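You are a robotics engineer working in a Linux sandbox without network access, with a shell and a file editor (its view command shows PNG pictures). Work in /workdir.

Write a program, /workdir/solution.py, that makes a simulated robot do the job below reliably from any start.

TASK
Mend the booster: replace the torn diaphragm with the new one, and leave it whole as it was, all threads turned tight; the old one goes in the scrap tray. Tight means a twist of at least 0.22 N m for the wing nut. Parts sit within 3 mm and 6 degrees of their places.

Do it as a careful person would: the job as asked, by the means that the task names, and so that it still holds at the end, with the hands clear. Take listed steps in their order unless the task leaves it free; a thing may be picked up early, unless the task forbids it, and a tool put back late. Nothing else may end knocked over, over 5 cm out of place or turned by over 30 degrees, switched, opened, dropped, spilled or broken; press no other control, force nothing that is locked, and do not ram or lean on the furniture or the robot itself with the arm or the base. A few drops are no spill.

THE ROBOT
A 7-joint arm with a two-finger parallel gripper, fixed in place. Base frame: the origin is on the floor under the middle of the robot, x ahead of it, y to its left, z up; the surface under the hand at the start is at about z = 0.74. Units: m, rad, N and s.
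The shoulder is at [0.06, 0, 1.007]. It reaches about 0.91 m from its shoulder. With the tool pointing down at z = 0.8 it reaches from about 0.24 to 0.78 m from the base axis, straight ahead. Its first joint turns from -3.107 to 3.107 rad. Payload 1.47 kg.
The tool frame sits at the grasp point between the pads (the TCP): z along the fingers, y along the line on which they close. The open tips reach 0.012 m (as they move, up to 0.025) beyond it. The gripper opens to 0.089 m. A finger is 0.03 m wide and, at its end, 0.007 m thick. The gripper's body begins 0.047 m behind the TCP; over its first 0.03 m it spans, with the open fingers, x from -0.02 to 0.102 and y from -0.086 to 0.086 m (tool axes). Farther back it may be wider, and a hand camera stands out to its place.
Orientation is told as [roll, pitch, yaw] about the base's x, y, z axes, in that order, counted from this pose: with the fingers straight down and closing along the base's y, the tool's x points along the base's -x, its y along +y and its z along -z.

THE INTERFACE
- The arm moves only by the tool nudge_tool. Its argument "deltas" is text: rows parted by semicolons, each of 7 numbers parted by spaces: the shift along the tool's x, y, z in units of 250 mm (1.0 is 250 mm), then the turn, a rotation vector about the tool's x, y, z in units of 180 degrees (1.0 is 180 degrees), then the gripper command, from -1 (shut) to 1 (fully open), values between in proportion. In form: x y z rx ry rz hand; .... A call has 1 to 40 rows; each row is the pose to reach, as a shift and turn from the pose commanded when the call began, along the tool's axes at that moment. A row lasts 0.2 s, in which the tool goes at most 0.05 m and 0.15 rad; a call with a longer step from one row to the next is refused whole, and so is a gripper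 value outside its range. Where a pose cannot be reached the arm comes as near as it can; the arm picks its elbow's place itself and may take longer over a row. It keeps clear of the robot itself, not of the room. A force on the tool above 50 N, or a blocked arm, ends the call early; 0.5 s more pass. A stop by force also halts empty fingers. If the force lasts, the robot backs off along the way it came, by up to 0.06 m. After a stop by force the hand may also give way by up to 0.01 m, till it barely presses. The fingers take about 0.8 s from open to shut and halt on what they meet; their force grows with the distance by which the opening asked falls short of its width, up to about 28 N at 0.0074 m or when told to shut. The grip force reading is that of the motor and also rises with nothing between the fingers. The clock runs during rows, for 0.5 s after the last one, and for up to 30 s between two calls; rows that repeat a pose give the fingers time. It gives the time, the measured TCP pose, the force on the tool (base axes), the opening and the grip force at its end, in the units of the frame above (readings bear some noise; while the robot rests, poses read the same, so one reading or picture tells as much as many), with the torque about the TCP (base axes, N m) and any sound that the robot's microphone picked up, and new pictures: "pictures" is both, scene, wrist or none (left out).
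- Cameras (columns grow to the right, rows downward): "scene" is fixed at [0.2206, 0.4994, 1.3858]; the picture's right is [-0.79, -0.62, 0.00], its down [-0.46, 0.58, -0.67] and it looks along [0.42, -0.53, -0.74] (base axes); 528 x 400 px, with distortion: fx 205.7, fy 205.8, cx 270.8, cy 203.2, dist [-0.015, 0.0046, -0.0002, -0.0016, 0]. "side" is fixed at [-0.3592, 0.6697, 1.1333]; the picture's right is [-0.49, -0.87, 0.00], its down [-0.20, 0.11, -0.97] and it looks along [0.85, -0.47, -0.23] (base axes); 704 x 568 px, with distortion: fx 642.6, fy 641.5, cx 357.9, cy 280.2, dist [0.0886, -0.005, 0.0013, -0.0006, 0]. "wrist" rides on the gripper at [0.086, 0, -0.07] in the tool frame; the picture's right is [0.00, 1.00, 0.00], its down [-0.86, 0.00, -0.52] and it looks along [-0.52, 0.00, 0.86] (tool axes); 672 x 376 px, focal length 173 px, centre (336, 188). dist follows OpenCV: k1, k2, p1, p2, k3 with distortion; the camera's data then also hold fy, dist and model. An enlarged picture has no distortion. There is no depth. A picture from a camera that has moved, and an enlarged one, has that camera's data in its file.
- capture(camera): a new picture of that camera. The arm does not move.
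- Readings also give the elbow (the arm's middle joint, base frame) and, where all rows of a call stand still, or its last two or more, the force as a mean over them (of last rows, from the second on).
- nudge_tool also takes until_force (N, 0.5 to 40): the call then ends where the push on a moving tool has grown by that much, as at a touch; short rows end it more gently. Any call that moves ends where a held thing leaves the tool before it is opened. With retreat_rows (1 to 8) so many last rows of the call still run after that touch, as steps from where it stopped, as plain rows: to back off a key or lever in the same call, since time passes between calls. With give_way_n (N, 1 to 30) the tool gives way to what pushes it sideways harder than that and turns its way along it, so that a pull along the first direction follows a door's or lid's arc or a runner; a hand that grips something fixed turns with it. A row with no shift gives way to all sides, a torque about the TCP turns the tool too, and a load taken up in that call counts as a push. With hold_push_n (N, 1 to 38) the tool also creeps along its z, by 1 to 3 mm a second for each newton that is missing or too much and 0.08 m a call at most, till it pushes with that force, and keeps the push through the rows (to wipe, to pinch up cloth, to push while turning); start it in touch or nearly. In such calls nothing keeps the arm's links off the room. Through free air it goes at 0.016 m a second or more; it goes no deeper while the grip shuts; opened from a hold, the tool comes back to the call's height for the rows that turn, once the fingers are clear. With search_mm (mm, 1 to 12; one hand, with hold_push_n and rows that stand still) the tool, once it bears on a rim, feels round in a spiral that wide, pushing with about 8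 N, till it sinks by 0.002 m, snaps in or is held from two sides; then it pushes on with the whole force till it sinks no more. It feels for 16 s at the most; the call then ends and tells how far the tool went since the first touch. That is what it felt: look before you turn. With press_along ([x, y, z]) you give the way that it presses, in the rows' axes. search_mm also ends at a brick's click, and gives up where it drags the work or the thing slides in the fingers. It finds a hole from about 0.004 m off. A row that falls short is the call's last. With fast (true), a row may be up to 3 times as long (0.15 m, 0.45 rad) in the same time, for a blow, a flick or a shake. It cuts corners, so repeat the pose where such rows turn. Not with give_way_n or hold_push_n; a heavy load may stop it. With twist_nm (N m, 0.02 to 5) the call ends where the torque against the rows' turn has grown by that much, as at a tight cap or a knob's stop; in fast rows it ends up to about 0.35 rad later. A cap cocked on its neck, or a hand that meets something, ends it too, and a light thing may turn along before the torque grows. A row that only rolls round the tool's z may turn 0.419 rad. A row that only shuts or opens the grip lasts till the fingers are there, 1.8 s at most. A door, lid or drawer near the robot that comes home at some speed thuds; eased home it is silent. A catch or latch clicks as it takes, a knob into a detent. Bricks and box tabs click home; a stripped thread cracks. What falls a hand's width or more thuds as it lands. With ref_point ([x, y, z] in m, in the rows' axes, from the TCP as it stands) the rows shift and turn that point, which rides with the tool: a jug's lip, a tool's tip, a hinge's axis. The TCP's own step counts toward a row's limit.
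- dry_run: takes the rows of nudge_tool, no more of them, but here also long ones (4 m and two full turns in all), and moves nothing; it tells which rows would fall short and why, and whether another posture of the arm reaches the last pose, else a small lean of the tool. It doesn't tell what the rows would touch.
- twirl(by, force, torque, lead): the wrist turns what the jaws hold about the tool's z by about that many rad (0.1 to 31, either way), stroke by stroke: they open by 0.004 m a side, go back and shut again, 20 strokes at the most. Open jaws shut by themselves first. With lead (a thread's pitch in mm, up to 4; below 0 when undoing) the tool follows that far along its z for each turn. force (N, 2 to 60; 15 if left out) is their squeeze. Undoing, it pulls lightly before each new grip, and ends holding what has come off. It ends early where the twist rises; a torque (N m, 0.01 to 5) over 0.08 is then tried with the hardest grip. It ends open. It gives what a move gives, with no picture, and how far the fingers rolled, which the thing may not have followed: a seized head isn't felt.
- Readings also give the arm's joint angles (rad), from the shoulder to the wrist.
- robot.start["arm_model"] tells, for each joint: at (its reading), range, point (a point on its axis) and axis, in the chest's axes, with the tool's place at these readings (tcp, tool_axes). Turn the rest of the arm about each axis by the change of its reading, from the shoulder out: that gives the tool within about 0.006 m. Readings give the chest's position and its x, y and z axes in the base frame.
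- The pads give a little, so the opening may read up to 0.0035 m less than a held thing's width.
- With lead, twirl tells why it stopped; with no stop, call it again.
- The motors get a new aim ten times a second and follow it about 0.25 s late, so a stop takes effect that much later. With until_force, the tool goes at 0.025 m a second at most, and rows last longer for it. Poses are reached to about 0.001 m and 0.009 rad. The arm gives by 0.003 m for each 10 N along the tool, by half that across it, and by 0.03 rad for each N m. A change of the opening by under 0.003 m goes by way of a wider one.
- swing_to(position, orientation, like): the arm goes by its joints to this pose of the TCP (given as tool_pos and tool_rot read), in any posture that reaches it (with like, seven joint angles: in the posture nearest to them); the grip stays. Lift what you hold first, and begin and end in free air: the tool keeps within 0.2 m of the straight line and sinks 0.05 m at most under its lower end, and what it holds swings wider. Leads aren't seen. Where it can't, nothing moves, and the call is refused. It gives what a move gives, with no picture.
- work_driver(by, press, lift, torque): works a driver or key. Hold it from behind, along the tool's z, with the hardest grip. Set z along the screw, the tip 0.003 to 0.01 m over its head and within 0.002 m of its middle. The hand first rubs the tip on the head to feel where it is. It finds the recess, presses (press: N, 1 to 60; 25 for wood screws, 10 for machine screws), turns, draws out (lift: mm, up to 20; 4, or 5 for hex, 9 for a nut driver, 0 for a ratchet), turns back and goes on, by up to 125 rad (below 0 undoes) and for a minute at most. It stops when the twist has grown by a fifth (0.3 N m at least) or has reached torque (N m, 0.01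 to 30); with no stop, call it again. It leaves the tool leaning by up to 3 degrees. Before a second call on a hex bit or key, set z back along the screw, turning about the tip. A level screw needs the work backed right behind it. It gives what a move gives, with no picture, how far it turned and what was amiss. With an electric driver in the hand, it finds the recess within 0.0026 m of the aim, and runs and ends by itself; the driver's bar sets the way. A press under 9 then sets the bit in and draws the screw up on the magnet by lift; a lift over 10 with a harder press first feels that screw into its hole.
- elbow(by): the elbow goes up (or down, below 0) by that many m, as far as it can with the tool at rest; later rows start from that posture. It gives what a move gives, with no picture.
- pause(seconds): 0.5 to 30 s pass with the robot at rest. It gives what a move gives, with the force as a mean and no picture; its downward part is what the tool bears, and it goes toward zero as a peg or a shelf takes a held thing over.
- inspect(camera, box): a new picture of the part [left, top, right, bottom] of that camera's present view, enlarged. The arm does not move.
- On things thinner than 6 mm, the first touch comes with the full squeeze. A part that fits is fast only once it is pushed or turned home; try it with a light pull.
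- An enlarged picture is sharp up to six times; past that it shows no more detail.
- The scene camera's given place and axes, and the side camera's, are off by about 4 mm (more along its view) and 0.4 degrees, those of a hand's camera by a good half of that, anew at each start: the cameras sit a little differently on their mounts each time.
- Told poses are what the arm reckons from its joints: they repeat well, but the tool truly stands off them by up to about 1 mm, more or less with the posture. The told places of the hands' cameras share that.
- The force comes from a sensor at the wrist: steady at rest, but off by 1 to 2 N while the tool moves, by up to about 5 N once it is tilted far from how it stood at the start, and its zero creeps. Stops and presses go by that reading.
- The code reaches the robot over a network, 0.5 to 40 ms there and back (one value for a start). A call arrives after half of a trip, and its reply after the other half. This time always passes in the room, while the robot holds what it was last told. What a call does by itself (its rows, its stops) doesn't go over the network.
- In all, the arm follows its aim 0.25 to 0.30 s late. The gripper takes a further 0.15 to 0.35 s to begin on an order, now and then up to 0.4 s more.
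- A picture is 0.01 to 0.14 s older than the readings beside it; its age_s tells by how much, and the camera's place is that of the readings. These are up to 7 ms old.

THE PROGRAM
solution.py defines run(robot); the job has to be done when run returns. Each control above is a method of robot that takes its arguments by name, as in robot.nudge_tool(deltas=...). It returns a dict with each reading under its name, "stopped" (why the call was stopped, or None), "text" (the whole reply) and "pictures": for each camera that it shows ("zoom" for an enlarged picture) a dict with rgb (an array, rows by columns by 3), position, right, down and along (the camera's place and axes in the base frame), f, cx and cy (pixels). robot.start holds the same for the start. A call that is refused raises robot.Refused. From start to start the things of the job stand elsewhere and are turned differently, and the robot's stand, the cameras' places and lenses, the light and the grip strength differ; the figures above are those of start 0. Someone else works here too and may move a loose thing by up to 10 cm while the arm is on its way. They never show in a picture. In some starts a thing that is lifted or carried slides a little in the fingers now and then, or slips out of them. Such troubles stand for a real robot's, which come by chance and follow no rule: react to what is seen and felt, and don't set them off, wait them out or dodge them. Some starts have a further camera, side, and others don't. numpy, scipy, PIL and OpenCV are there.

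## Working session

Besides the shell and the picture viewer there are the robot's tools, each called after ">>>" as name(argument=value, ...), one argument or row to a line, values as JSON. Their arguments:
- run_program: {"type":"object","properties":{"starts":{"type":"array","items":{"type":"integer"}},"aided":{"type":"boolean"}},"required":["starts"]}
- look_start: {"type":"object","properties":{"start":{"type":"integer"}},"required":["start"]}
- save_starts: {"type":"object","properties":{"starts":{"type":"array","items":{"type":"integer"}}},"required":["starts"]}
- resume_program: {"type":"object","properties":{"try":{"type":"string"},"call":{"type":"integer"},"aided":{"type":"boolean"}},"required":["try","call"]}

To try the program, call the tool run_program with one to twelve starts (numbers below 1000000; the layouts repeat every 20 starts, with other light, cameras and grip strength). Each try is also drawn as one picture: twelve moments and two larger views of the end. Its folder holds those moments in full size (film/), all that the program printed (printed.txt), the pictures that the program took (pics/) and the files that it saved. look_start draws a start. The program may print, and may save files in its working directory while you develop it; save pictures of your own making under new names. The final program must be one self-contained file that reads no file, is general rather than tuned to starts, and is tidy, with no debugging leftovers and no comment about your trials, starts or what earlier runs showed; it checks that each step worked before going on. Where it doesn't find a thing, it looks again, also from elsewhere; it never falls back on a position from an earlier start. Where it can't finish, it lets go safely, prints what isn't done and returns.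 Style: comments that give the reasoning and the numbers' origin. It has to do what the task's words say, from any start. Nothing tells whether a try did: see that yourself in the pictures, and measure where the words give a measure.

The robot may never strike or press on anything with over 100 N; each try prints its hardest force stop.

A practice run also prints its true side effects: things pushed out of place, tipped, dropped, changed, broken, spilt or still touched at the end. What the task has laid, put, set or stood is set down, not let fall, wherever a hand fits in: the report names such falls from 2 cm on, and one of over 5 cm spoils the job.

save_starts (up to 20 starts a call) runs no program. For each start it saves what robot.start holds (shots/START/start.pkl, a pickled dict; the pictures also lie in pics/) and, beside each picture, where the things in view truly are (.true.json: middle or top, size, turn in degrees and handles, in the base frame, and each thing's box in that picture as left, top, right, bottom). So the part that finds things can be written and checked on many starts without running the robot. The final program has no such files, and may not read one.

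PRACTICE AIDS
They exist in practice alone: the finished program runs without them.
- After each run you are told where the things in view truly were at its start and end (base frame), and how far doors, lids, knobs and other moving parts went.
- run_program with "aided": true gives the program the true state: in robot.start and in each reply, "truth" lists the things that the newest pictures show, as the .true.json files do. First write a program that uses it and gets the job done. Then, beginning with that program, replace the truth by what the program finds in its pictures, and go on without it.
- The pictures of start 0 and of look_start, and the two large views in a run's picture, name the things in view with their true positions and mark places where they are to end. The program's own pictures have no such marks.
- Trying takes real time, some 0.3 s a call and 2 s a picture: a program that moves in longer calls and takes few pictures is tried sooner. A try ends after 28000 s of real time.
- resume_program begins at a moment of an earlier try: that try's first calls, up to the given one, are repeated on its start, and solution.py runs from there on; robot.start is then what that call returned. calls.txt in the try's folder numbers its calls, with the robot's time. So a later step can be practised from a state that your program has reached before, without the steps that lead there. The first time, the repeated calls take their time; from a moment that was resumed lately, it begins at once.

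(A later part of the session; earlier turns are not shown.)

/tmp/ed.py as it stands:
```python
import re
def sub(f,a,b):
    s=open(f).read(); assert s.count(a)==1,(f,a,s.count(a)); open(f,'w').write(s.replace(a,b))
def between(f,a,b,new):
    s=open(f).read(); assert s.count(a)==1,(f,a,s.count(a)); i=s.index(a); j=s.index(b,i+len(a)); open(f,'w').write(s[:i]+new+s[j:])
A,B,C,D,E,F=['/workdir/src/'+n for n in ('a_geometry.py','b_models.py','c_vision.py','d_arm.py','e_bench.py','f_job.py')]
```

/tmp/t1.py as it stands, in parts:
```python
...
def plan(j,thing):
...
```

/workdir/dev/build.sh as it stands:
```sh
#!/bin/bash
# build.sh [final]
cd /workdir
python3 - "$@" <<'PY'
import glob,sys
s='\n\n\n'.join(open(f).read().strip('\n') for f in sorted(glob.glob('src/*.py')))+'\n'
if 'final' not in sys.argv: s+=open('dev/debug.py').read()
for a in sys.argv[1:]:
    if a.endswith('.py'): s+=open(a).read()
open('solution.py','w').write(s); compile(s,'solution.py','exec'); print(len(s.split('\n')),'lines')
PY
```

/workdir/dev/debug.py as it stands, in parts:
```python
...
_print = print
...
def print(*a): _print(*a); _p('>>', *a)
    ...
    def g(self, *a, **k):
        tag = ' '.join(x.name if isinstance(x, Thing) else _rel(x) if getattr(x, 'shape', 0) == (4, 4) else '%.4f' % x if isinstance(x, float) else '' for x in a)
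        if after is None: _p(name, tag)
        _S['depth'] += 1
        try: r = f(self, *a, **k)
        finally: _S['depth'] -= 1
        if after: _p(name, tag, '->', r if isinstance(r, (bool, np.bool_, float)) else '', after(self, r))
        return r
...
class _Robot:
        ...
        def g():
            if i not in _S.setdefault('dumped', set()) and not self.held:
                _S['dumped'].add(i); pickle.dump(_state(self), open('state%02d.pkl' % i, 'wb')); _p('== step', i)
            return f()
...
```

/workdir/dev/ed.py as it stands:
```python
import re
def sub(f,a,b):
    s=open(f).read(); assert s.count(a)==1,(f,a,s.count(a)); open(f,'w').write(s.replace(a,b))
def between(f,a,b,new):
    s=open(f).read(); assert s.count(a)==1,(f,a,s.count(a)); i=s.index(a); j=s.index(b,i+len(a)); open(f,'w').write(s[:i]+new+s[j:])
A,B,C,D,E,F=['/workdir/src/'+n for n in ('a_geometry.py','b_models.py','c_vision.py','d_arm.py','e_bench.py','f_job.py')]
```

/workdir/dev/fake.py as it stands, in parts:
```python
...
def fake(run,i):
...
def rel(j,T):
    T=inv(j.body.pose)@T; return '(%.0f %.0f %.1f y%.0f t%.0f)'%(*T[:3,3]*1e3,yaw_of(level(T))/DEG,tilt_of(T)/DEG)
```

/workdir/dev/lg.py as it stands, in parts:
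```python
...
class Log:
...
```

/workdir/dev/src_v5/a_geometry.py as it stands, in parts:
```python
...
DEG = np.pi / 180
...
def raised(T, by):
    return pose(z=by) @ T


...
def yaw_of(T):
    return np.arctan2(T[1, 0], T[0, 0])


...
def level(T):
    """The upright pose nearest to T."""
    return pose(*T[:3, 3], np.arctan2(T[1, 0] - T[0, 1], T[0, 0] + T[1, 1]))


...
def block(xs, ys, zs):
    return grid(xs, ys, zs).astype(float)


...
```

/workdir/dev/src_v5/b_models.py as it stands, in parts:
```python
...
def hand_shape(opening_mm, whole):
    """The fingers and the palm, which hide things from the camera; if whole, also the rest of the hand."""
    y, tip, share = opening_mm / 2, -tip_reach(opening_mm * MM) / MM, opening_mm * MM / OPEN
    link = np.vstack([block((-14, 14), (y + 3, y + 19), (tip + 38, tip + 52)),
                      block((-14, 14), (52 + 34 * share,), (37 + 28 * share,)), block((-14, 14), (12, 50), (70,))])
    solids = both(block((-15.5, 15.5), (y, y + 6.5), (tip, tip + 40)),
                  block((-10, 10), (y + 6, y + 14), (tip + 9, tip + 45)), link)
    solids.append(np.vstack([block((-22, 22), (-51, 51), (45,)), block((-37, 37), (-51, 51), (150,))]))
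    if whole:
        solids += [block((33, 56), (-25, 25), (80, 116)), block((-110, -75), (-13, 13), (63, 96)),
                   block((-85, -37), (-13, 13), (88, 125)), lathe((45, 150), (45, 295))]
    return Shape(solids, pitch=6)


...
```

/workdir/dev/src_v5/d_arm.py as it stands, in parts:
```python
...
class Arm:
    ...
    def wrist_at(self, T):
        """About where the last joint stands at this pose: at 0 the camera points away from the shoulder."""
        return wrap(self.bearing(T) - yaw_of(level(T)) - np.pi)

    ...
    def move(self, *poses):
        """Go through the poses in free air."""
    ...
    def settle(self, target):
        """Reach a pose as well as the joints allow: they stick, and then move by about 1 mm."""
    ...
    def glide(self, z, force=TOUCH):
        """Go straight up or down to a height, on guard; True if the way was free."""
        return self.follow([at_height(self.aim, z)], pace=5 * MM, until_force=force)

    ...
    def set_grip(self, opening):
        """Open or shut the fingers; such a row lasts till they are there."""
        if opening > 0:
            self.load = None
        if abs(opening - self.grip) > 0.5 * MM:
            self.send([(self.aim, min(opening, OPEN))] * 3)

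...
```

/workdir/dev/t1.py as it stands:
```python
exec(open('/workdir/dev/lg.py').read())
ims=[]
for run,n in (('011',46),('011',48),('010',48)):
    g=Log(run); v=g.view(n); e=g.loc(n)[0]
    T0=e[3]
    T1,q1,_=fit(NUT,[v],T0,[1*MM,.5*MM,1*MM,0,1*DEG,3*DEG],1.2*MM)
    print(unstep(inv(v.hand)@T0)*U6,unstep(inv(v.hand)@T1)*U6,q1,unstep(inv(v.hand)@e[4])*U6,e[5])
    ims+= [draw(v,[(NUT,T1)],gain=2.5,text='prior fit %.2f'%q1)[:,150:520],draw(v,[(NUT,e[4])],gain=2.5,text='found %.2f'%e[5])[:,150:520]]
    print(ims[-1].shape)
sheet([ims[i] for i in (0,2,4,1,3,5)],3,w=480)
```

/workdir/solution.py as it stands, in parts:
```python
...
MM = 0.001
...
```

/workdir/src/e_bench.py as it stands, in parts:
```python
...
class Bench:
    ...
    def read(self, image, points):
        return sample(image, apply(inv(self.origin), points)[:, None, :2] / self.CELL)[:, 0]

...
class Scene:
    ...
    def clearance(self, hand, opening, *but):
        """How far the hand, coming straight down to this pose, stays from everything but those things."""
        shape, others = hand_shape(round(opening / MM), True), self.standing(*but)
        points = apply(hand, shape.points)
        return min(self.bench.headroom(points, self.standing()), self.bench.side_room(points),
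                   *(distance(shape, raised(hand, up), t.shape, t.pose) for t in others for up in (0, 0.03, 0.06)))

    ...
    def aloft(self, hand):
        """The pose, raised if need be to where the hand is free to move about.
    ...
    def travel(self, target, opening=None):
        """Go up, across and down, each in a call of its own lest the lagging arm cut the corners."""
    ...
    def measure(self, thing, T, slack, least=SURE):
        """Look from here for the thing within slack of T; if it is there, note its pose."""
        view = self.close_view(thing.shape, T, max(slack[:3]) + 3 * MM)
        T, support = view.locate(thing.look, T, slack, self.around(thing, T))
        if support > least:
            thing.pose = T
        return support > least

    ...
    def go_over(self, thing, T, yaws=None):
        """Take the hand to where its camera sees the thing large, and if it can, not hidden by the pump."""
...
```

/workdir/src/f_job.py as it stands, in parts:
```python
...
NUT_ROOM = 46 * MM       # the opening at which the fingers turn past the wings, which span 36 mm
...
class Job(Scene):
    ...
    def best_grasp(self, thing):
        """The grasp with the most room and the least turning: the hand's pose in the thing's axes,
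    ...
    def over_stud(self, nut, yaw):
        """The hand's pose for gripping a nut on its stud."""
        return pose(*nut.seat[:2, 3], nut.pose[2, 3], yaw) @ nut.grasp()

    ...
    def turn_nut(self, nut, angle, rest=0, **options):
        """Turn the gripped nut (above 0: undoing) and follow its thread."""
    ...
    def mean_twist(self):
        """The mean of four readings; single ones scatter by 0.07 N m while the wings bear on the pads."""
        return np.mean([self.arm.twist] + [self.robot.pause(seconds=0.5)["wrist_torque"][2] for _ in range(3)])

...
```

```bash
cd /workdir && export OMP_NUM_THREADS=1 && python3 - <<'EOF'
exec(open('dev/ed.py').read())
sub(B,"block((-22, 22), (-51, 51), (45,))","block((-28, 22), (-51, 51), (45,))")
EOF
cat > /tmp/t3.py <<'EOF'
__name__='x'
exec(open('/tmp/t1.py').read())
run='030_start11'
j=fake(run,6); g=Log(run)
thing=j.old
for st in (0,):
    print('normal',j.best_grasp(thing))
    r=j.best_grasp(thing); print(j.clearance(level(thing.pose)@r[0],r[1],thing))
e=[e for e in g.L if e[0]=='locate' and e[1]==51][0]
thing.pose=e[4]; j.setbacks=1; print(rel(j,thing.pose))
plan(j,thing)
j.setbacks=2
plan(j,thing)
EOF
python3 /tmp/t3.py
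```

```text
normal (array([[1.    , 0.    , 0.    , 0.    ],
       [0.    , 1.    , 0.    , 0.    ],
       [0.    , 0.    , 1.    , 0.0313],
       [0.    , 0.    , 0.    , 1.    ]]), 0.07200000000000001, True)
0.004299782155846171
(-7 1 94.6 y-60 t179)
 best_grasp None 0.0s
   lean_over (-13 1 102.9 y-176 t13) 0.06368474614715086
 pinch ok 4.6s
   places ['(20 -140 25.2 y-165 t68)', '(220 -140 25.2 y-60 t68)'] 15.3s
 drag the hand has no room to take the torn diaphragm 0.0s
 best_grasp None 0.0s
 pinch -> False 13.1s
 drag the hand has no room to take the torn diaphragm 0.0s
```

```bash
cd /workdir && export OMP_NUM_THREADS=1 && python3 - <<'EOF'
exec(open('dev/ed.py').read())
between(F,'''        """The room to leave round the fingers;''','''
    def shut_on''','''        """The room to leave round the fingers. After a setback it grows, for a fall may have shifted the
        neighbours. The last tries make do with hardly any, since the hand comes down on guard."""
        return (2, 2, 4, 6, 2, 0)[self.setbacks] * MM
''')
EOF
dev/build.sh final && awk 'length>120{print FILENAME": "FNR}' solution.py; rm -rf dev/src_v6; cp -r src dev/src_v6; cp solution.py dev/final_v6.py
```

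```text
1899 lines
```

>>> run_program(
  starts=[70,71,72,73,74,75,76,77,78,79,80,81],
)

```text
start 70: the program ran to its end; ended at 1086 s after 591 calls; force stops 0; side effects: none; picture: runs/031_start70/film.png
truly, at the start (base frame, m): diaphragm middle [0.471, 0.556, 0.749], turned 54.0 degrees; valve plate middle [0.541, 0.4, 0.837], turned -45.0 degrees; pump head middle [0.541, 0.4, 0.86], turned -45.0 degrees; clamp bar middle [0.541, 0.4, 0.881], turned -45.0 degrees; wing nut middle [0.515, 0.425, 0.897], turned -45.0 degrees; wing nut middle [0.566, 0.374, 0.897], turned -45.0 degrees; torn diaphragm middle [0.541, 0.4, 0.821], turned -45.0 degrees; scrap top [0.718, 0.237, 0.744], turned -45.0 degrees
truly, at the end (base frame, m): diaphragm middle [0.541, 0.399, 0.821], turned 75.0 degrees; valve plate middle [0.541, 0.399, 0.837], turned -45.0 degrees; pump head middle [0.541, 0.399, 0.86], turned -45.0 degrees; clamp bar middle [0.54, 0.399, 0.881], turned -45.0 degrees; wing nut middle [0.515, 0.425, 0.897], turned 31.0 degrees; wing nut middle [0.566, 0.374, 0.897], turned 96.0 degrees; torn diaphragm middle [0.718, 0.236, 0.753], turned -43.0 degrees; scrap top [0.718, 0.237, 0.744], turned -45.0 degrees; scrap tray middle [0.718, 0.237, 0.752], turned -45.0 degrees
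The booster is mended.

start 71: the program ran to its end; ended at 1081 s after 589 calls; force stops 0; side effects: none; picture: runs/031_start71/film.png
truly, at the start (base frame, m): diaphragm middle [0.243, 0.331, 0.749], turned -17.0 degrees; valve plate middle [0.364, 0.364, 0.837], turned -45.0 degrees; pump head middle [0.364, 0.364, 0.86], turned -45.0 degrees; clamp bar middle [0.364, 0.364, 0.881], turned -45.0 degrees; wing nut middle [0.339, 0.39, 0.897], turned -45.0 degrees; wing nut middle [0.39, 0.339, 0.897], turned -45.0 degrees; torn diaphragm middle [0.364, 0.364, 0.821], turned -45.0 degrees; scrap top [0.541, 0.202, 0.744], turned -45.0 degrees
truly, at the end (base frame, m): diaphragm middle [0.365, 0.364, 0.821], turned -45.0 degrees; valve plate middle [0.365, 0.364, 0.837], turned -45.0 degrees; pump head middle [0.365, 0.364, 0.86], turned -45.0 degrees; clamp bar middle [0.365, 0.364, 0.881], turned 135.0 degrees; wing nut middle [0.339, 0.39, 0.897], turned 57.0 degrees; wing nut middle [0.39, 0.339, 0.897], turned 88.0 degrees; torn diaphragm middle [0.541, 0.202, 0.753], turned 88.0 degrees; scrap top [0.541, 0.202, 0.744], turned -45.0 degrees; leaflet middle [0.53, 0.491, 0.873], turned -48.0 degrees; scrap tray middle [0.541, 0.202, 0.752], turned -45.0 degrees
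Could not take off the clamp bar: the part slipped out of the fingers
The booster is mended.

start 72: the program ran to its end; ended at 1041 s after 565 calls; force stops 0; side effects: none; picture: runs/031_start72/film.png
truly, at the start (base frame, m): diaphragm middle [0.405, 0.365, 0.749], turned -54.0 degrees; valve plate middle [0.541, 0.4, 0.837], turned -45.0 degrees; pump head middle [0.541, 0.4, 0.86], turned -45.0 degrees; clamp bar middle [0.541, 0.4, 0.881], turned -45.0 degrees; wing nut middle [0.515, 0.425, 0.897], turned -45.0 degrees; wing nut middle [0.566, 0.374, 0.897], turned -45.0 degrees; torn diaphragm middle [0.541, 0.4, 0.821], turned -45.0 degrees; scrap top [0.718, 0.237, 0.744], turned -45.0 degrees
truly, at the end (base frame, m): diaphragm middle [0.541, 0.4, 0.821], turned -45.0 degrees; valve plate middle [0.541, 0.399, 0.837], turned -45.0 degrees; pump head middle [0.541, 0.4, 0.86], turned -45.0 degrees; clamp bar middle [0.54, 0.399, 0.881], turned -45.0 degrees; wing nut middle [0.515, 0.425, 0.897], turned 41.0 degrees; wing nut middle [0.566, 0.374, 0.897], turned 89.0 degrees; torn diaphragm middle [0.718, 0.238, 0.753], turned 0.0 degrees; scrap top [0.718, 0.237, 0.744], turned -45.0 degrees; scrap tray middle [0.718, 0.237, 0.752], turned -45.0 degrees
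The booster is mended.

start 73: the program ran to its end; ended at 1038 s after 541 calls; force stops 0; side effects: none; picture: runs/031_start73/film.png
truly, at the start (base frame, m): diaphragm middle [0.677, -0.102, 0.749], turned -157.0 degrees; valve plate middle [0.665, 0.0, 0.837], turned -90.0 degrees; pump head middle [0.665, 0.0, 0.86], turned -90.0 degrees; clamp bar middle [0.665, 0.0, 0.881], turned -90.0 degrees; wing nut middle [0.665, 0.036, 0.897], turned -90.0 degrees; wing nut middle [0.665, -0.036, 0.897], turned -90.0 degrees; torn diaphragm middle [0.665, 0.0, 0.821], turned -90.0 degrees; scrap top [0.675, -0.24, 0.744], turned -90.0 degrees
truly, at the end (base frame, m): diaphragm middle [0.665, 0.0, 0.821], turned 29.0 degrees; valve plate middle [0.665, 0.0, 0.837], turned -90.0 degrees; pump head middle [0.666, 0.0, 0.86], turned -90.0 degrees; clamp bar middle [0.665, 0.0, 0.881], turned -90.0 degrees; wing nut middle [0.665, 0.036, 0.897], turned 12.0 degrees; wing nut middle [0.665, -0.036, 0.897], turned 47.0 degrees; torn diaphragm middle [0.675, -0.238, 0.753], turned -45.0 degrees; scrap top [0.675, -0.24, 0.744], turned -90.0 degrees; leaflet middle [0.852, 0.073, 0.873], turned -92.0 degrees; scrap tray middle [0.675, -0.24, 0.752], turned -90.0 degrees
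The booster is mended.

start 74: the program ran to its end; ended at 1022 s after 551 calls; force stops 0; side effects: none; picture: runs/031_start74/film.png
truly, at the start (base frame, m): diaphragm middle [0.356, 0.287, 0.749], turned 29.0 degrees; valve plate middle [0.47, 0.329, 0.837], turned -45.0 degrees; pump head middle [0.47, 0.329, 0.86], turned -45.0 degrees; clamp bar middle [0.47, 0.329, 0.881], turned -45.0 degrees; wing nut middle [0.445, 0.354, 0.897], turned -45.0 degrees; wing nut middle [0.496, 0.303, 0.897], turned -45.0 degrees; torn diaphragm middle [0.47, 0.329, 0.821], turned -45.0 degrees; scrap top [0.647, 0.166, 0.744], turned -45.0 degrees; leaflet middle [0.561, 0.535, 0.873], turned -36.0 degrees
truly, at the end (base frame, m): diaphragm middle [0.47, 0.329, 0.821], turned -165.0 degrees; valve plate middle [0.471, 0.329, 0.837], turned -45.0 degrees; pump head middle [0.47, 0.329, 0.86], turned -45.0 degrees; clamp bar middle [0.471, 0.329, 0.881], turned -45.0 degrees; wing nut middle [0.445, 0.354, 0.897], turned -134.0 degrees; wing nut middle [0.496, 0.303, 0.897], turned 74.0 degrees; torn diaphragm middle [0.647, 0.166, 0.753], turned -90.0 degrees; scrap top [0.647, 0.166, 0.744], turned -45.0 degrees; leaflet middle [0.561, 0.535, 0.873], turned -36.0 degrees; scrap tray middle [0.647, 0.166, 0.752], turned -45.0 degrees
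Could not put on the clamp bar: the part slipped out of the fingers
The booster is mended.

start 75: the program ran to its end; ended at 1000 s after 525 calls; force stops 0; side effects: none; picture: runs/031_start75/film.png
truly, at the start (base frame, m): diaphragm middle [0.575, 0.428, 0.749], turned 105.0 degrees; valve plate middle [0.435, 0.435, 0.837], turned -45.0 degrees; pump head middle [0.435, 0.435, 0.86], turned -45.0 degrees; clamp bar middle [0.435, 0.435, 0.881], turned -45.0 degrees; wing nut middle [0.409, 0.46, 0.897], turned -45.0 degrees; wing nut middle [0.46, 0.41, 0.897], turned -45.0 degrees; torn diaphragm middle [0.435, 0.435, 0.821], turned -45.0 degrees; scrap top [0.612, 0.272, 0.744], turned -45.0 degrees
truly, at the end (base frame, m): diaphragm middle [0.435, 0.435, 0.821], turned -46.0 degrees; valve plate middle [0.435, 0.436, 0.837], turned -45.0 degrees; pump head middle [0.435, 0.435, 0.86], turned -45.0 degrees; clamp bar middle [0.435, 0.436, 0.881], turned -45.0 degrees; wing nut middle [0.409, 0.46, 0.897], turned 60.0 degrees; wing nut middle [0.46, 0.41, 0.897], turned 92.0 degrees; torn diaphragm middle [0.61, 0.273, 0.753], turned 178.0 degrees; scrap top [0.612, 0.272, 0.744], turned -45.0 degrees; scrap tray middle [0.612, 0.272, 0.752], turned -45.0 degrees
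The booster is mended.

start 76: the program ran to its end; ended at 980 s after 525 calls; force stops 0; side effects: none; picture: runs/031_start76/film.png
truly, at the start (base frame, m): diaphragm middle [0.578, 0.42, 0.749], turned -88.0 degrees; valve plate middle [0.615, 0.2, 0.837], turned -90.0 degrees; pump head middle [0.615, 0.2, 0.86], turned -90.0 degrees; clamp bar middle [0.615, 0.2, 0.881], turned -90.0 degrees; wing nut middle [0.615, 0.236, 0.897], turned -90.0 degrees; wing nut middle [0.615, 0.164, 0.897], turned -90.0 degrees; torn diaphragm middle [0.615, 0.2, 0.821], turned -90.0 degrees; scrap top [0.625, -0.04, 0.744], turned -90.0 degrees
truly, at the end (base frame, m): diaphragm middle [0.616, 0.2, 0.821], turned -90.0 degrees; valve plate middle [0.616, 0.199, 0.837], turned -90.0 degrees; pump head middle [0.615, 0.2, 0.86], turned -90.0 degrees; clamp bar middle [0.615, 0.2, 0.881], turned -90.0 degrees; wing nut middle [0.615, 0.236, 0.897], turned -146.0 degrees; wing nut middle [0.615, 0.164, 0.897], turned 55.0 degrees; torn diaphragm middle [0.624, -0.04, 0.753], turned 135.0 degrees; scrap top [0.625, -0.04, 0.744], turned -90.0 degrees; scrap tray middle [0.625, -0.04, 0.752], turned -90.0 degrees; leaflet middle [0.856, 0.179, 0.873], turned -107.0 degrees
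The booster is mended.

start 77: the program ran to its end; ended at 1050 s after 562 calls; force stops 0; side effects: none; picture: runs/031_start77/film.png
truly, at the start (base frame, m): diaphragm middle [0.588, 0.432, 0.749], turned 153.0 degrees; valve plate middle [0.465, 0.35, 0.837], turned -90.0 degrees; pump head middle [0.465, 0.35, 0.86], turned -90.0 degrees; clamp bar middle [0.465, 0.35, 0.881], turned -90.0 degrees; wing nut middle [0.465, 0.386, 0.897], turned -90.0 degrees; wing nut middle [0.465, 0.314, 0.897], turned -90.0 degrees; torn diaphragm middle [0.465, 0.35, 0.821], turned -90.0 degrees; scrap top [0.475, 0.11, 0.744], turned -90.0 degrees
truly, at the end (base frame, m): diaphragm middle [0.465, 0.349, 0.821], turned 149.0 degrees; valve plate middle [0.465, 0.349, 0.837], turned -90.0 degrees; pump head middle [0.465, 0.35, 0.86], turned -90.0 degrees; clamp bar middle [0.465, 0.35, 0.881], turned -90.0 degrees; wing nut middle [0.465, 0.386, 0.897], turned -131.0 degrees; wing nut middle [0.465, 0.314, 0.897], turned -104.0 degrees; torn diaphragm middle [0.474, 0.108, 0.753], turned -135.0 degrees; scrap top [0.475, 0.11, 0.744], turned -90.0 degrees; scrap tray middle [0.475, 0.11, 0.752], turned -90.0 degrees
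Could not put on the pump head: the pump head is no longer where it was
The booster is mended.

start 78: the program ran to its end; ended at 981 s after 507 calls; force stops 0; side effects: none; picture: runs/031_start78/film.png
truly, at the start (base frame, m): diaphragm middle [0.54, 0.318, 0.749], turned -77.0 degrees; valve plate middle [0.435, 0.364, 0.837], turned -45.0 degrees; pump head middle [0.435, 0.364, 0.86], turned -45.0 degrees; clamp bar middle [0.435, 0.364, 0.881], turned -45.0 degrees; wing nut middle [0.409, 0.39, 0.897], turned -45.0 degrees; wing nut middle [0.46, 0.339, 0.897], turned -45.0 degrees; torn diaphragm middle [0.435, 0.364, 0.821], turned -45.0 degrees; scrap top [0.612, 0.202, 0.744], turned -45.0 degrees
truly, at the end (base frame, m): diaphragm middle [0.435, 0.364, 0.821], turned 75.0 degrees; valve plate middle [0.434, 0.364, 0.837], turned -45.0 degrees; pump head middle [0.435, 0.365, 0.86], turned -45.0 degrees; clamp bar middle [0.435, 0.364, 0.881], turned -45.0 degrees; wing nut middle [0.409, 0.39, 0.897], turned 62.0 degrees; wing nut middle [0.46, 0.339, 0.897], turned 80.0 degrees; torn diaphragm middle [0.61, 0.201, 0.753], turned 0.0 degrees; scrap top [0.612, 0.202, 0.744], turned -45.0 degrees; scrap tray middle [0.612, 0.202, 0.752], turned -45.0 degrees
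The booster is mended.

start 79: the program ran to its end; ended at 989 s after 516 calls; force stops 0; side effects: none; picture: runs/031_start79/film.png
truly, at the start (base frame, m): diaphragm middle [0.332, 0.4, 0.749], turned 12.0 degrees; valve plate middle [0.506, 0.364, 0.837], turned -45.0 degrees; pump head middle [0.506, 0.364, 0.86], turned -45.0 degrees; clamp bar middle [0.506, 0.364, 0.881], turned -45.0 degrees; wing nut middle [0.48, 0.39, 0.897], turned -45.0 degrees; wing nut middle [0.531, 0.339, 0.897], turned -45.0 degrees; torn diaphragm middle [0.506, 0.364, 0.821], turned -45.0 degrees; scrap top [0.598, 0.277, 0.744], turned 52.0 degrees
truly, at the end (base frame, m): diaphragm middle [0.506, 0.364, 0.821], turned -165.0 degrees; valve plate middle [0.506, 0.364, 0.837], turned -45.0 degrees; pump head middle [0.506, 0.364, 0.86], turned -45.0 degrees; clamp bar middle [0.506, 0.364, 0.881], turned -45.0 degrees; wing nut middle [0.48, 0.39, 0.897], turned 53.0 degrees; wing nut middle [0.531, 0.339, 0.897], turned 80.0 degrees; torn diaphragm middle [0.598, 0.277, 0.753], turned -36.0 degrees; scrap top [0.598, 0.277, 0.744], turned 52.0 degrees; scrap tray middle [0.598, 0.277, 0.752], turned 52.0 degrees
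The booster is mended.

start 80: the program ran to its end; ended at 1014 s after 531 calls; force stops 0; side effects: none; picture: runs/031_start80/film.png
truly, at the start (base frame, m): diaphragm middle [0.189, 0.36, 0.749], turned 89.0 degrees; valve plate middle [0.364, 0.364, 0.837], turned -45.0 degrees; pump head middle [0.364, 0.364, 0.86], turned -45.0 degrees; clamp bar middle [0.364, 0.364, 0.881], turned -45.0 degrees; wing nut middle [0.339, 0.39, 0.897], turned -45.0 degrees; wing nut middle [0.39, 0.339, 0.897], turned -45.0 degrees; torn diaphragm middle [0.364, 0.364, 0.821], turned -45.0 degrees; scrap top [0.541, 0.202, 0.744], turned -45.0 degrees
truly, at the end (base frame, m): diaphragm middle [0.364, 0.364, 0.821], turned 75.0 degrees; valve plate middle [0.365, 0.364, 0.837], turned -45.0 degrees; pump head middle [0.365, 0.364, 0.86], turned -45.0 degrees; clamp bar middle [0.364, 0.364, 0.881], turned -45.0 degrees; wing nut middle [0.339, 0.39, 0.897], turned 62.0 degrees; wing nut middle [0.39, 0.339, 0.897], turned 88.0 degrees; torn diaphragm middle [0.541, 0.203, 0.753], turned 90.0 degrees; scrap top [0.541, 0.202, 0.744], turned -45.0 degrees; scrap tray middle [0.541, 0.202, 0.752], turned -45.0 degrees
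The booster is mended.

start 81: the program ran to its end; ended at 1011 s after 524 calls; force stops 0; side effects: none; picture: runs/031_start81/film.png
truly, at the start (base frame, m): diaphragm middle [0.472, 0.302, 0.749], turned -118.0 degrees; valve plate middle [0.435, 0.435, 0.837], turned -45.0 degrees; pump head middle [0.435, 0.435, 0.86], turned -45.0 degrees; clamp bar middle [0.435, 0.435, 0.881], turned -45.0 degrees; wing nut middle [0.409, 0.46, 0.897], turned -45.0 degrees; wing nut middle [0.46, 0.409, 0.897], turned -45.0 degrees; torn diaphragm middle [0.435, 0.435, 0.821], turned -45.0 degrees; scrap top [0.612, 0.272, 0.744], turned -45.0 degrees
truly, at the end (base frame, m): diaphragm middle [0.435, 0.435, 0.821], turned 75.0 degrees; valve plate middle [0.435, 0.435, 0.837], turned -45.0 degrees; pump head middle [0.435, 0.435, 0.86], turned -45.0 degrees; clamp bar middle [0.435, 0.434, 0.881], turned -45.0 degrees; wing nut middle [0.409, 0.46, 0.897], turned -118.0 degrees; wing nut middle [0.46, 0.409, 0.897], turned 93.0 degrees; torn diaphragm middle [0.612, 0.272, 0.753], turned 180.0 degrees; scrap top [0.612, 0.272, 0.744], turned -45.0 degrees; scrap tray middle [0.612, 0.272, 0.752], turned -45.0 degrees
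Could not put on the clamp bar: the clamp bar is no longer where it was
The booster is mended.
```

View /workdir/runs/031_start74/film.png

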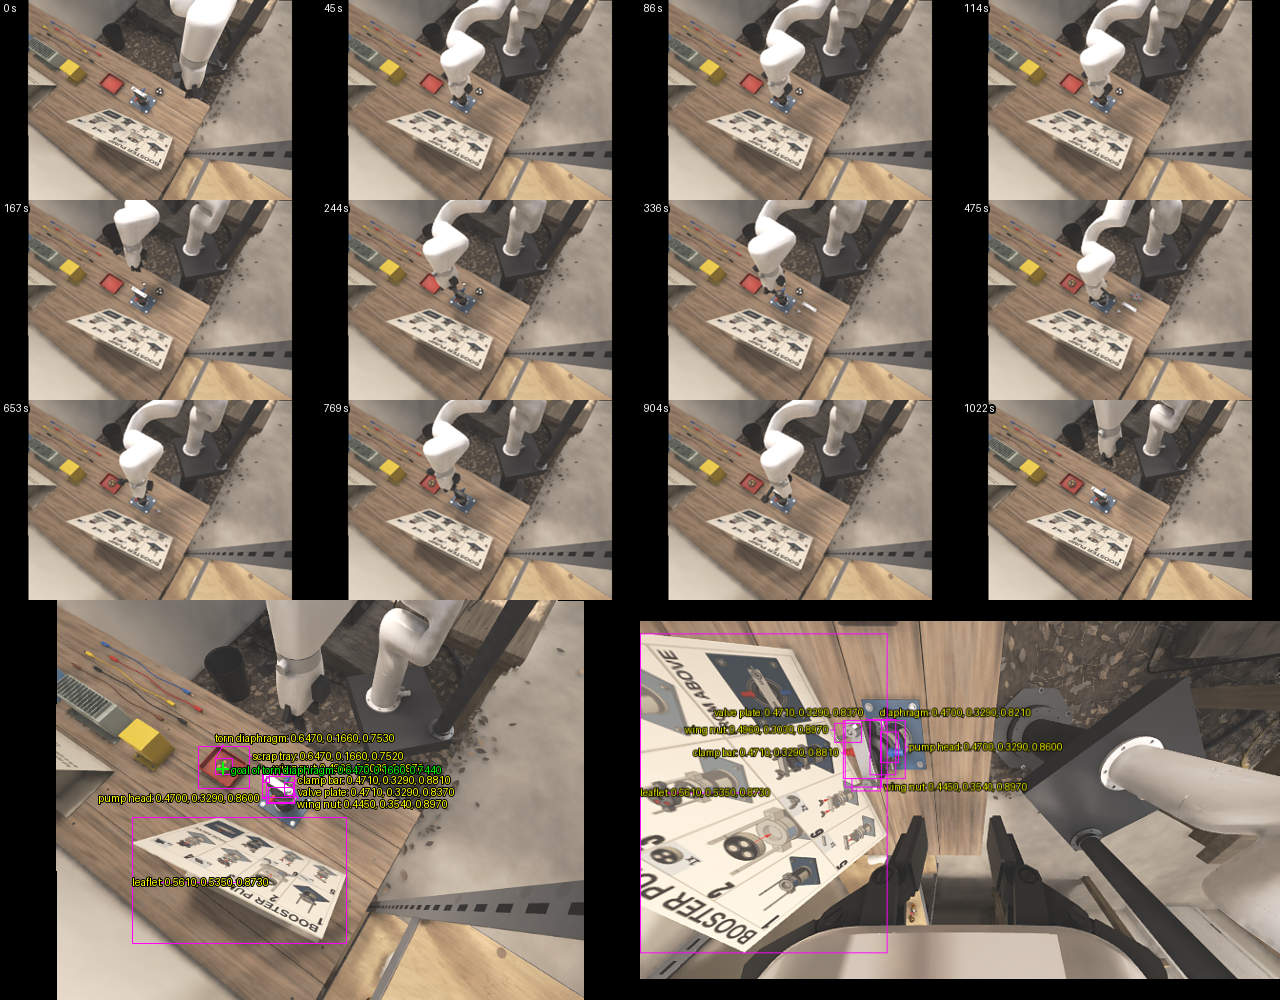

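```bash
cd /workdir; ls runs/031_start74 runs/031_start74/film; tail -5 runs/031_start74/calls.txt | cut -c1-300
```

```text
runs/031_start74:
calls.txt
film
film.png
pics
printed.txt
solution.py

runs/031_start74/film:
00_0s.png
01_45s.png
02_86s.png
03_114s.png
04_167s.png
05_244s.png
06_336s.png
07_475s.png
08_653s.png
09_769s.png
10_904s.png
11_1022s.png
547 1014.8 s pause
548 1015.8 s pause
549 1017.5 s nudge_tool
550 1018.5 s nudge_tool
551 1021.6 s nudge_tool
```

>>> run_program(
  starts=[82,83,84,85,86,87,88,89,90,91,92,93],
)

```text
start 82: the program ran to its end; ended at 1060 s after 555 calls; force stops 0; side effects: none; picture: runs/032_start82/film.png
truly, at the start (base frame, m): diaphragm middle [0.174, 0.466, 0.749], turned 103.0 degrees; valve plate middle [0.4, 0.4, 0.837], turned -45.0 degrees; pump head middle [0.4, 0.4, 0.86], turned -45.0 degrees; clamp bar middle [0.4, 0.4, 0.881], turned -45.0 degrees; wing nut middle [0.374, 0.425, 0.897], turned -45.0 degrees; wing nut middle [0.425, 0.374, 0.897], turned -45.0 degrees; torn diaphragm middle [0.4, 0.4, 0.821], turned -45.0 degrees; scrap top [0.576, 0.237, 0.744], turned -45.0 degrees
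truly, at the end (base frame, m): diaphragm middle [0.4, 0.399, 0.821], turned 74.0 degrees; valve plate middle [0.4, 0.4, 0.837], turned -45.0 degrees; pump head middle [0.4, 0.4, 0.86], turned -45.0 degrees; clamp bar middle [0.399, 0.399, 0.881], turned -45.0 degrees; wing nut middle [0.374, 0.425, 0.897], turned 61.0 degrees; wing nut middle [0.425, 0.374, 0.897], turned 87.0 degrees; torn diaphragm middle [0.578, 0.238, 0.753], turned 87.0 degrees; scrap top [0.576, 0.237, 0.744], turned -45.0 degrees; scrap tray middle [0.576, 0.237, 0.752], turned -45.0 degrees; leaflet middle [0.514, 0.621, 0.873], turned -38.0 degrees
The booster is mended.

start 83: the program ran to its end; ended at 1020 s after 548 calls; force stops 0; side effects: none; picture: runs/032_start83/film.png
truly, at the start (base frame, m): diaphragm middle [0.43, -0.089, 0.749], turned 148.0 degrees; valve plate middle [0.565, -0.1, 0.837], turned -90.0 degrees; pump head middle [0.565, -0.1, 0.86], turned -90.0 degrees; clamp bar middle [0.565, -0.1, 0.881], turned -90.0 degrees; wing nut middle [0.565, -0.064, 0.897], turned -90.0 degrees; wing nut middle [0.565, -0.136, 0.897], turned -90.0 degrees; torn diaphragm middle [0.565, -0.1, 0.821], turned -90.0 degrees; scrap top [0.575, -0.34, 0.744], turned -90.0 degrees
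truly, at the end (base frame, m): diaphragm middle [0.566, -0.1, 0.821], turned 150.0 degrees; valve plate middle [0.565, -0.1, 0.837], turned -90.0 degrees; pump head middle [0.565, -0.101, 0.86], turned -90.0 degrees; clamp bar middle [0.564, -0.101, 0.881], turned -90.0 degrees; wing nut middle [0.565, -0.064, 0.897], turned 3.0 degrees; wing nut middle [0.565, -0.136, 0.897], turned 26.0 degrees; torn diaphragm middle [0.576, -0.34, 0.753], turned -45.0 degrees; scrap top [0.575, -0.34, 0.744], turned -90.0 degrees; scrap tray middle [0.575, -0.34, 0.752], turned -90.0 degrees
The booster is mended.

start 84: the program ran to its end; ended at 1014 s after 547 calls; force stops 0; side effects: none; picture: runs/032_start84/film.png
truly, at the start (base frame, m): diaphragm middle [0.506, -0.147, 0.749], turned 69.0 degrees; valve plate middle [0.615, -0.1, 0.837], turned -90.0 degrees; pump head middle [0.615, -0.1, 0.86], turned -90.0 degrees; clamp bar middle [0.615, -0.1, 0.881], turned -90.0 degrees; wing nut middle [0.615, -0.064, 0.897], turned -90.0 degrees; wing nut middle [0.615, -0.136, 0.897], turned -90.0 degrees; torn diaphragm middle [0.615, -0.1, 0.821], turned -90.0 degrees; scrap top [0.625, -0.34, 0.744], turned -90.0 degrees
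truly, at the end (base frame, m): diaphragm middle [0.615, -0.1, 0.821], turned -90.0 degrees; valve plate middle [0.616, -0.1, 0.837], turned -90.0 degrees; pump head middle [0.616, -0.1, 0.86], turned -90.0 degrees; clamp bar middle [0.615, -0.1, 0.881], turned -90.0 degrees; wing nut middle [0.615, -0.064, 0.897], turned 5.0 degrees; wing nut middle [0.615, -0.136, 0.897], turned 25.0 degrees; torn diaphragm middle [0.625, -0.339, 0.753], turned -44.0 degrees; scrap top [0.625, -0.34, 0.744], turned -90.0 degrees; leaflet middle [0.846, -0.053, 0.873], turned -99.0 degrees; scrap tray middle [0.625, -0.34, 0.752], turned -90.0 degrees
The booster is mended.

start 85: the program ran to its end; ended at 1036 s after 568 calls; force stops 0; side effects: none; picture: runs/032_start85/film.png
truly, at the start (base frame, m): diaphragm middle [0.323, 0.216, 0.749], turned -42.0 degrees; valve plate middle [0.435, 0.294, 0.837], turned -45.0 degrees; pump head middle [0.435, 0.294, 0.86], turned -45.0 degrees; clamp bar middle [0.435, 0.294, 0.881], turned -45.0 degrees; wing nut middle [0.409, 0.319, 0.897], turned -45.0 degrees; wing nut middle [0.46, 0.268, 0.897], turned -45.0 degrees; torn diaphragm middle [0.435, 0.294, 0.821], turned -45.0 degrees; scrap top [0.612, 0.131, 0.744], turned -45.0 degrees; scrap tray middle [0.612, 0.131, 0.752], turned -45.0 degrees
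truly, at the end (base frame, m): diaphragm middle [0.435, 0.293, 0.821], turned -44.0 degrees; valve plate middle [0.435, 0.293, 0.837], turned -45.0 degrees; pump head middle [0.435, 0.294, 0.86], turned -45.0 degrees; clamp bar middle [0.434, 0.293, 0.881], turned -45.0 degrees; wing nut middle [0.409, 0.319, 0.897], turned 30.0 degrees; wing nut middle [0.46, 0.268, 0.897], turned 89.0 degrees; torn diaphragm middle [0.612, 0.132, 0.753], turned -45.0 degrees; scrap top [0.612, 0.131, 0.744], turned -45.0 degrees; scrap tray middle [0.612, 0.131, 0.752], turned -45.0 degrees
The booster is mended.

start 86: the program ran to its end; ended at 1029 s after 541 calls; force stops 0; side effects: none; picture: runs/032_start86/film.png
truly, at the start (base frame, m): diaphragm middle [0.36, 0.49, 0.749], turned 108.0 degrees; valve plate middle [0.435, 0.293, 0.837], turned -45.0 degrees; pump head middle [0.435, 0.293, 0.86], turned -45.0 degrees; clamp bar middle [0.435, 0.293, 0.881], turned -45.0 degrees; wing nut middle [0.409, 0.319, 0.897], turned -45.0 degrees; wing nut middle [0.46, 0.268, 0.897], turned -45.0 degrees; torn diaphragm middle [0.435, 0.293, 0.821], turned -45.0 degrees; scrap top [0.612, 0.131, 0.744], turned -45.0 degrees
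truly, at the end (base frame, m): diaphragm middle [0.435, 0.293, 0.821], turned -45.0 degrees; valve plate middle [0.435, 0.293, 0.837], turned -45.0 degrees; pump head middle [0.435, 0.294, 0.86], turned -45.0 degrees; clamp bar middle [0.435, 0.294, 0.881], turned -45.0 degrees; wing nut middle [0.409, 0.319, 0.897], turned 50.0 degrees; wing nut middle [0.46, 0.268, 0.897], turned 75.0 degrees; torn diaphragm middle [0.613, 0.131, 0.753], turned -90.0 degrees; scrap top [0.612, 0.131, 0.744], turned -45.0 degrees; scrap tray middle [0.612, 0.131, 0.752], turned -45.0 degrees
The booster is mended.

start 87: the program ran to its end; ended at 980 s after 514 calls; force stops 0; side effects: none; picture: runs/032_start87/film.png
truly, at the start (base frame, m): diaphragm middle [0.439, 0.258, 0.749], turned -125.0 degrees; valve plate middle [0.364, 0.364, 0.837], turned -45.0 degrees; pump head middle [0.364, 0.364, 0.86], turned -45.0 degrees; clamp bar middle [0.364, 0.364, 0.881], turned -45.0 degrees; wing nut middle [0.339, 0.39, 0.897], turned -45.0 degrees; wing nut middle [0.39, 0.339, 0.897], turned -45.0 degrees; torn diaphragm middle [0.364, 0.364, 0.821], turned -45.0 degrees; scrap top [0.541, 0.202, 0.744], turned -45.0 degrees; leaflet middle [0.597, 0.409, 0.873], turned -43.0 degrees; scrap tray middle [0.541, 0.202, 0.752], turned -45.0 degrees
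truly, at the end (base frame, m): diaphragm middle [0.364, 0.364, 0.821], turned 75.0 degrees; valve plate middle [0.365, 0.365, 0.837], turned -45.0 degrees; pump head middle [0.364, 0.365, 0.86], turned -45.0 degrees; clamp bar middle [0.364, 0.365, 0.881], turned -45.0 degrees; wing nut middle [0.339, 0.39, 0.897], turned 74.0 degrees; wing nut middle [0.39, 0.339, 0.897], turned 88.0 degrees; torn diaphragm middle [0.541, 0.201, 0.753], turned 90.0 degrees; scrap top [0.541, 0.202, 0.744], turned -45.0 degrees; scrap tray middle [0.541, 0.202, 0.752], turned -45.0 degrees; leaflet middle [0.597, 0.409, 0.873], turned -43.0 degrees
The booster is mended.

start 88: the program ran to its end; ended at 1010 s after 538 calls; force stops 0; side effects: none; picture: runs/032_start88/film.png
truly, at the start (base frame, m): diaphragm middle [0.452, 0.228, 0.749], turned -46.0 degrees; valve plate middle [0.541, 0.329, 0.837], turned -45.0 degrees; pump head middle [0.541, 0.329, 0.86], turned -45.0 degrees; clamp bar middle [0.541, 0.329, 0.881], turned -45.0 degrees; wing nut middle [0.515, 0.354, 0.897], turned -45.0 degrees; wing nut middle [0.566, 0.303, 0.897], turned -45.0 degrees; torn diaphragm middle [0.541, 0.329, 0.821], turned -45.0 degrees; scrap top [0.718, 0.166, 0.744], turned -45.0 degrees
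truly, at the end (base frame, m): diaphragm middle [0.541, 0.328, 0.821], turned -45.0 degrees; valve plate middle [0.54, 0.329, 0.837], turned -45.0 degrees; pump head middle [0.54, 0.329, 0.86], turned -45.0 degrees; clamp bar middle [0.541, 0.329, 0.881], turned -45.0 degrees; wing nut middle [0.515, 0.354, 0.897], turned 48.0 degrees; wing nut middle [0.566, 0.303, 0.897], turned 77.0 degrees; torn diaphragm middle [0.717, 0.165, 0.753], turned 0.0 degrees; scrap top [0.718, 0.166, 0.744], turned -45.0 degrees; scrap tray middle [0.718, 0.166, 0.752], turned -45.0 degrees
The booster is mended.

start 89: the program ran to its end; ended at 1082 s after 579 calls; force stops 0; side effects: none; picture: runs/032_start89/film.png
truly, at the start (base frame, m): diaphragm middle [0.346, 0.274, 0.749], turned 4.0 degrees; valve plate middle [0.435, 0.364, 0.837], turned -45.0 degrees; pump head middle [0.435, 0.364, 0.86], turned -45.0 degrees; clamp bar middle [0.435, 0.364, 0.881], turned -45.0 degrees; wing nut middle [0.409, 0.39, 0.897], turned -45.0 degrees; wing nut middle [0.46, 0.339, 0.897], turned -45.0 degrees; torn diaphragm middle [0.435, 0.364, 0.821], turned -45.0 degrees; scrap top [0.612, 0.202, 0.744], turned -45.0 degrees
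truly, at the end (base frame, m): diaphragm middle [0.435, 0.365, 0.821], turned -166.0 degrees; valve plate middle [0.435, 0.365, 0.837], turned -45.0 degrees; pump head middle [0.435, 0.364, 0.86], turned -45.0 degrees; clamp bar middle [0.435, 0.364, 0.881], turned -45.0 degrees; wing nut middle [0.409, 0.39, 0.897], turned 50.0 degrees; wing nut middle [0.46, 0.339, 0.897], turned 68.0 degrees; torn diaphragm middle [0.612, 0.204, 0.753], turned 0.0 degrees; scrap top [0.612, 0.202, 0.744], turned -45.0 degrees; scrap tray middle [0.612, 0.202, 0.752], turned -45.0 degrees
Could not take off the second wing nut: the part slipped out of the fingers
The booster is mended.

start 90: the program ran to its end; ended at 1024 s after 531 calls; force stops 0; side effects: none; picture: runs/032_start90/film.png
truly, at the start (base frame, m): diaphragm middle [0.471, 0.557, 0.749], turned 54.0 degrees; valve plate middle [0.541, 0.4, 0.837], turned -45.0 degrees; pump head middle [0.541, 0.4, 0.86], turned -45.0 degrees; clamp bar middle [0.541, 0.4, 0.881], turned -45.0 degrees; wing nut middle [0.515, 0.425, 0.897], turned -45.0 degrees; wing nut middle [0.566, 0.374, 0.897], turned -45.0 degrees; torn diaphragm middle [0.541, 0.4, 0.821], turned -45.0 degrees; scrap top [0.718, 0.237, 0.744], turned -45.0 degrees
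truly, at the end (base frame, m): diaphragm middle [0.541, 0.4, 0.821], turned 76.0 degrees; valve plate middle [0.541, 0.4, 0.837], turned -45.0 degrees; pump head middle [0.541, 0.4, 0.86], turned -45.0 degrees; clamp bar middle [0.54, 0.399, 0.881], turned -45.0 degrees; wing nut middle [0.515, 0.425, 0.897], turned 53.0 degrees; wing nut middle [0.566, 0.374, 0.897], turned 83.0 degrees; torn diaphragm middle [0.718, 0.239, 0.753], turned -45.0 degrees; scrap top [0.718, 0.237, 0.744], turned -45.0 degrees; scrap tray middle [0.718, 0.237, 0.752], turned -45.0 degrees
The booster is mended.

start 91: the program ran to its end; ended at 1008 s after 540 calls; force stops 0; side effects: none; picture: runs/032_start91/film.png
truly, at the start (base frame, m): diaphragm middle [0.243, 0.331, 0.749], turned -17.0 degrees; valve plate middle [0.364, 0.364, 0.837], turned -45.0 degrees; pump head middle [0.364, 0.364, 0.86], turned -45.0 degrees; clamp bar middle [0.364, 0.364, 0.881], turned -45.0 degrees; wing nut middle [0.339, 0.39, 0.897], turned -45.0 degrees; wing nut middle [0.39, 0.339, 0.897], turned -45.0 degrees; torn diaphragm middle [0.364, 0.364, 0.821], turned -45.0 degrees; scrap top [0.541, 0.202, 0.744], turned -45.0 degrees
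truly, at the end (base frame, m): diaphragm middle [0.364, 0.364, 0.821], turned -45.0 degrees; valve plate middle [0.365, 0.364, 0.837], turned -45.0 degrees; pump head middle [0.364, 0.364, 0.86], turned -45.0 degrees; clamp bar middle [0.364, 0.364, 0.881], turned -45.0 degrees; wing nut middle [0.339, 0.39, 0.897], turned 67.0 degrees; wing nut middle [0.39, 0.339, 0.897], turned 85.0 degrees; torn diaphragm middle [0.539, 0.202, 0.753], turned 90.0 degrees; scrap top [0.541, 0.202, 0.744], turned -45.0 degrees; leaflet middle [0.53, 0.491, 0.873], turned -48.0 degrees; scrap tray middle [0.541, 0.202, 0.752], turned -45.0 degrees
The booster is mended.

start 92: the program ran to its end; ended at 1072 s after 571 calls; force stops 0; side effects: none; picture: runs/032_start92/film.png
truly, at the start (base frame, m): diaphragm middle [0.405, 0.365, 0.749], turned -54.0 degrees; valve plate middle [0.541, 0.4, 0.837], turned -45.0 degrees; pump head middle [0.541, 0.4, 0.86], turned -45.0 degrees; clamp bar middle [0.541, 0.4, 0.881], turned -45.0 degrees; wing nut middle [0.515, 0.425, 0.897], turned -45.0 degrees; wing nut middle [0.566, 0.374, 0.897], turned -45.0 degrees; torn diaphragm middle [0.541, 0.4, 0.821], turned -45.0 degrees; scrap top [0.718, 0.237, 0.744], turned -45.0 degrees
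truly, at the end (base frame, m): diaphragm middle [0.541, 0.4, 0.821], turned -46.0 degrees; valve plate middle [0.541, 0.399, 0.837], turned -45.0 degrees; pump head middle [0.541, 0.4, 0.86], turned -45.0 degrees; clamp bar middle [0.541, 0.4, 0.881], turned -45.0 degrees; wing nut middle [0.515, 0.425, 0.897], turned -127.0 degrees; wing nut middle [0.566, 0.374, 0.897], turned 80.0 degrees; torn diaphragm middle [0.716, 0.237, 0.753], turned -45.0 degrees; scrap top [0.718, 0.237, 0.744], turned -45.0 degrees; scrap tray middle [0.718, 0.237, 0.752], turned -45.0 degrees
Could not take off the pump head: the part slipped out of the fingers
Could not put on the pump head: the part slipped out of the fingers
Could not screw on the second wing nut: the part slipped out of the fingers
The booster is mended.

start 93: the program ran to its end; ended at 1103 s after 583 calls; force stops 0; side effects: none; picture: runs/032_start93/film.png
truly, at the start (base frame, m): diaphragm middle [0.677, -0.102, 0.749], turned -157.0 degrees; valve plate middle [0.665, 0.0, 0.837], turned -90.0 degrees; pump head middle [0.665, 0.0, 0.86], turned -90.0 degrees; clamp bar middle [0.665, 0.0, 0.881], turned -90.0 degrees; wing nut middle [0.665, 0.036, 0.897], turned -90.0 degrees; wing nut middle [0.665, -0.036, 0.897], turned -90.0 degrees; torn diaphragm middle [0.665, 0.0, 0.821], turned -90.0 degrees; scrap top [0.675, -0.24, 0.744], turned -90.0 degrees; red plug middle [0.545, -0.472, 0.746], turned 0.0 degrees; scrap tray middle [0.675, -0.24, 0.752], turned -90.0 degrees; black plug middle [0.615, -0.482, 0.746], turned 0.0 degrees; blue plug middle [0.51, -0.562, 0.746], turned 0.0 degrees
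truly, at the end (base frame, m): diaphragm middle [0.665, 0.0, 0.821], turned 29.0 degrees; valve plate middle [0.666, 0.0, 0.837], turned -90.0 degrees; pump head middle [0.665, -0.001, 0.86], turned -90.0 degrees; clamp bar middle [0.665, 0.0, 0.881], turned -90.0 degrees; wing nut middle [0.665, 0.036, 0.897], turned 6.0 degrees; wing nut middle [0.665, -0.036, 0.897], turned 44.0 degrees; torn diaphragm middle [0.676, -0.24, 0.753], turned -45.0 degrees; scrap top [0.675, -0.24, 0.744], turned -90.0 degrees; leaflet middle [0.852, 0.073, 0.873], turned -92.0 degrees; scrap tray middle [0.675, -0.24, 0.752], turned -90.0 degrees
Could not put on the pump head: the pump head is no longer where it was
The booster is mended.
```

```bash
cd /workdir && cat > dev/breakaway.py <<'EOF'

# practice: undo each nut slowly, before and after the job, and log the twist that it takes
def _undo(j, nut, tag):
    arm = j.arm
    j.go_over(nut, nut.pose)
    j.measure(nut, nut.pose, [1.6 * MM, 1.6 * MM, 1.6 * MM, 0, 0, 90 * DEG])
    hand = min([j.over_stud(nut, yaw_of(nut.pose) + t) for t in (0, np.pi)], key=lambda T: abs(arm.wrist_at(T) - 0.6))
    j.travel(j.aloft(hand), NUT_ROOM); arm.settle(raised(hand, 26 * MM)); arm.glide(hand[2, 3])
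    zero = j.mean_twist(); j.shut_on(nut); out = []
    for k in range(22):
        j.turn_nut(nut, 0.06, rest=2); out.append(zero - j.mean_twist())
    arm.set_grip(NUT_ROOM); arm.move(j.aloft(arm.aim))
    _print(tag, nut.name, 'peak %.2f' % max(out), ' '.join('%.2f' % v for v in out))
_steps7 = Job.steps
def _st7(self):
    s = _steps7(self)
    f = lambda tag: [('undo', functools.partial(_undo, self, n, tag)) for n in self.nuts]
    return s[:1] + f('as found') + s[1:] + f('after')
Job.steps = _st7
EOF
dev/build.sh dev/breakaway.py
```

```text
2032 lines
```

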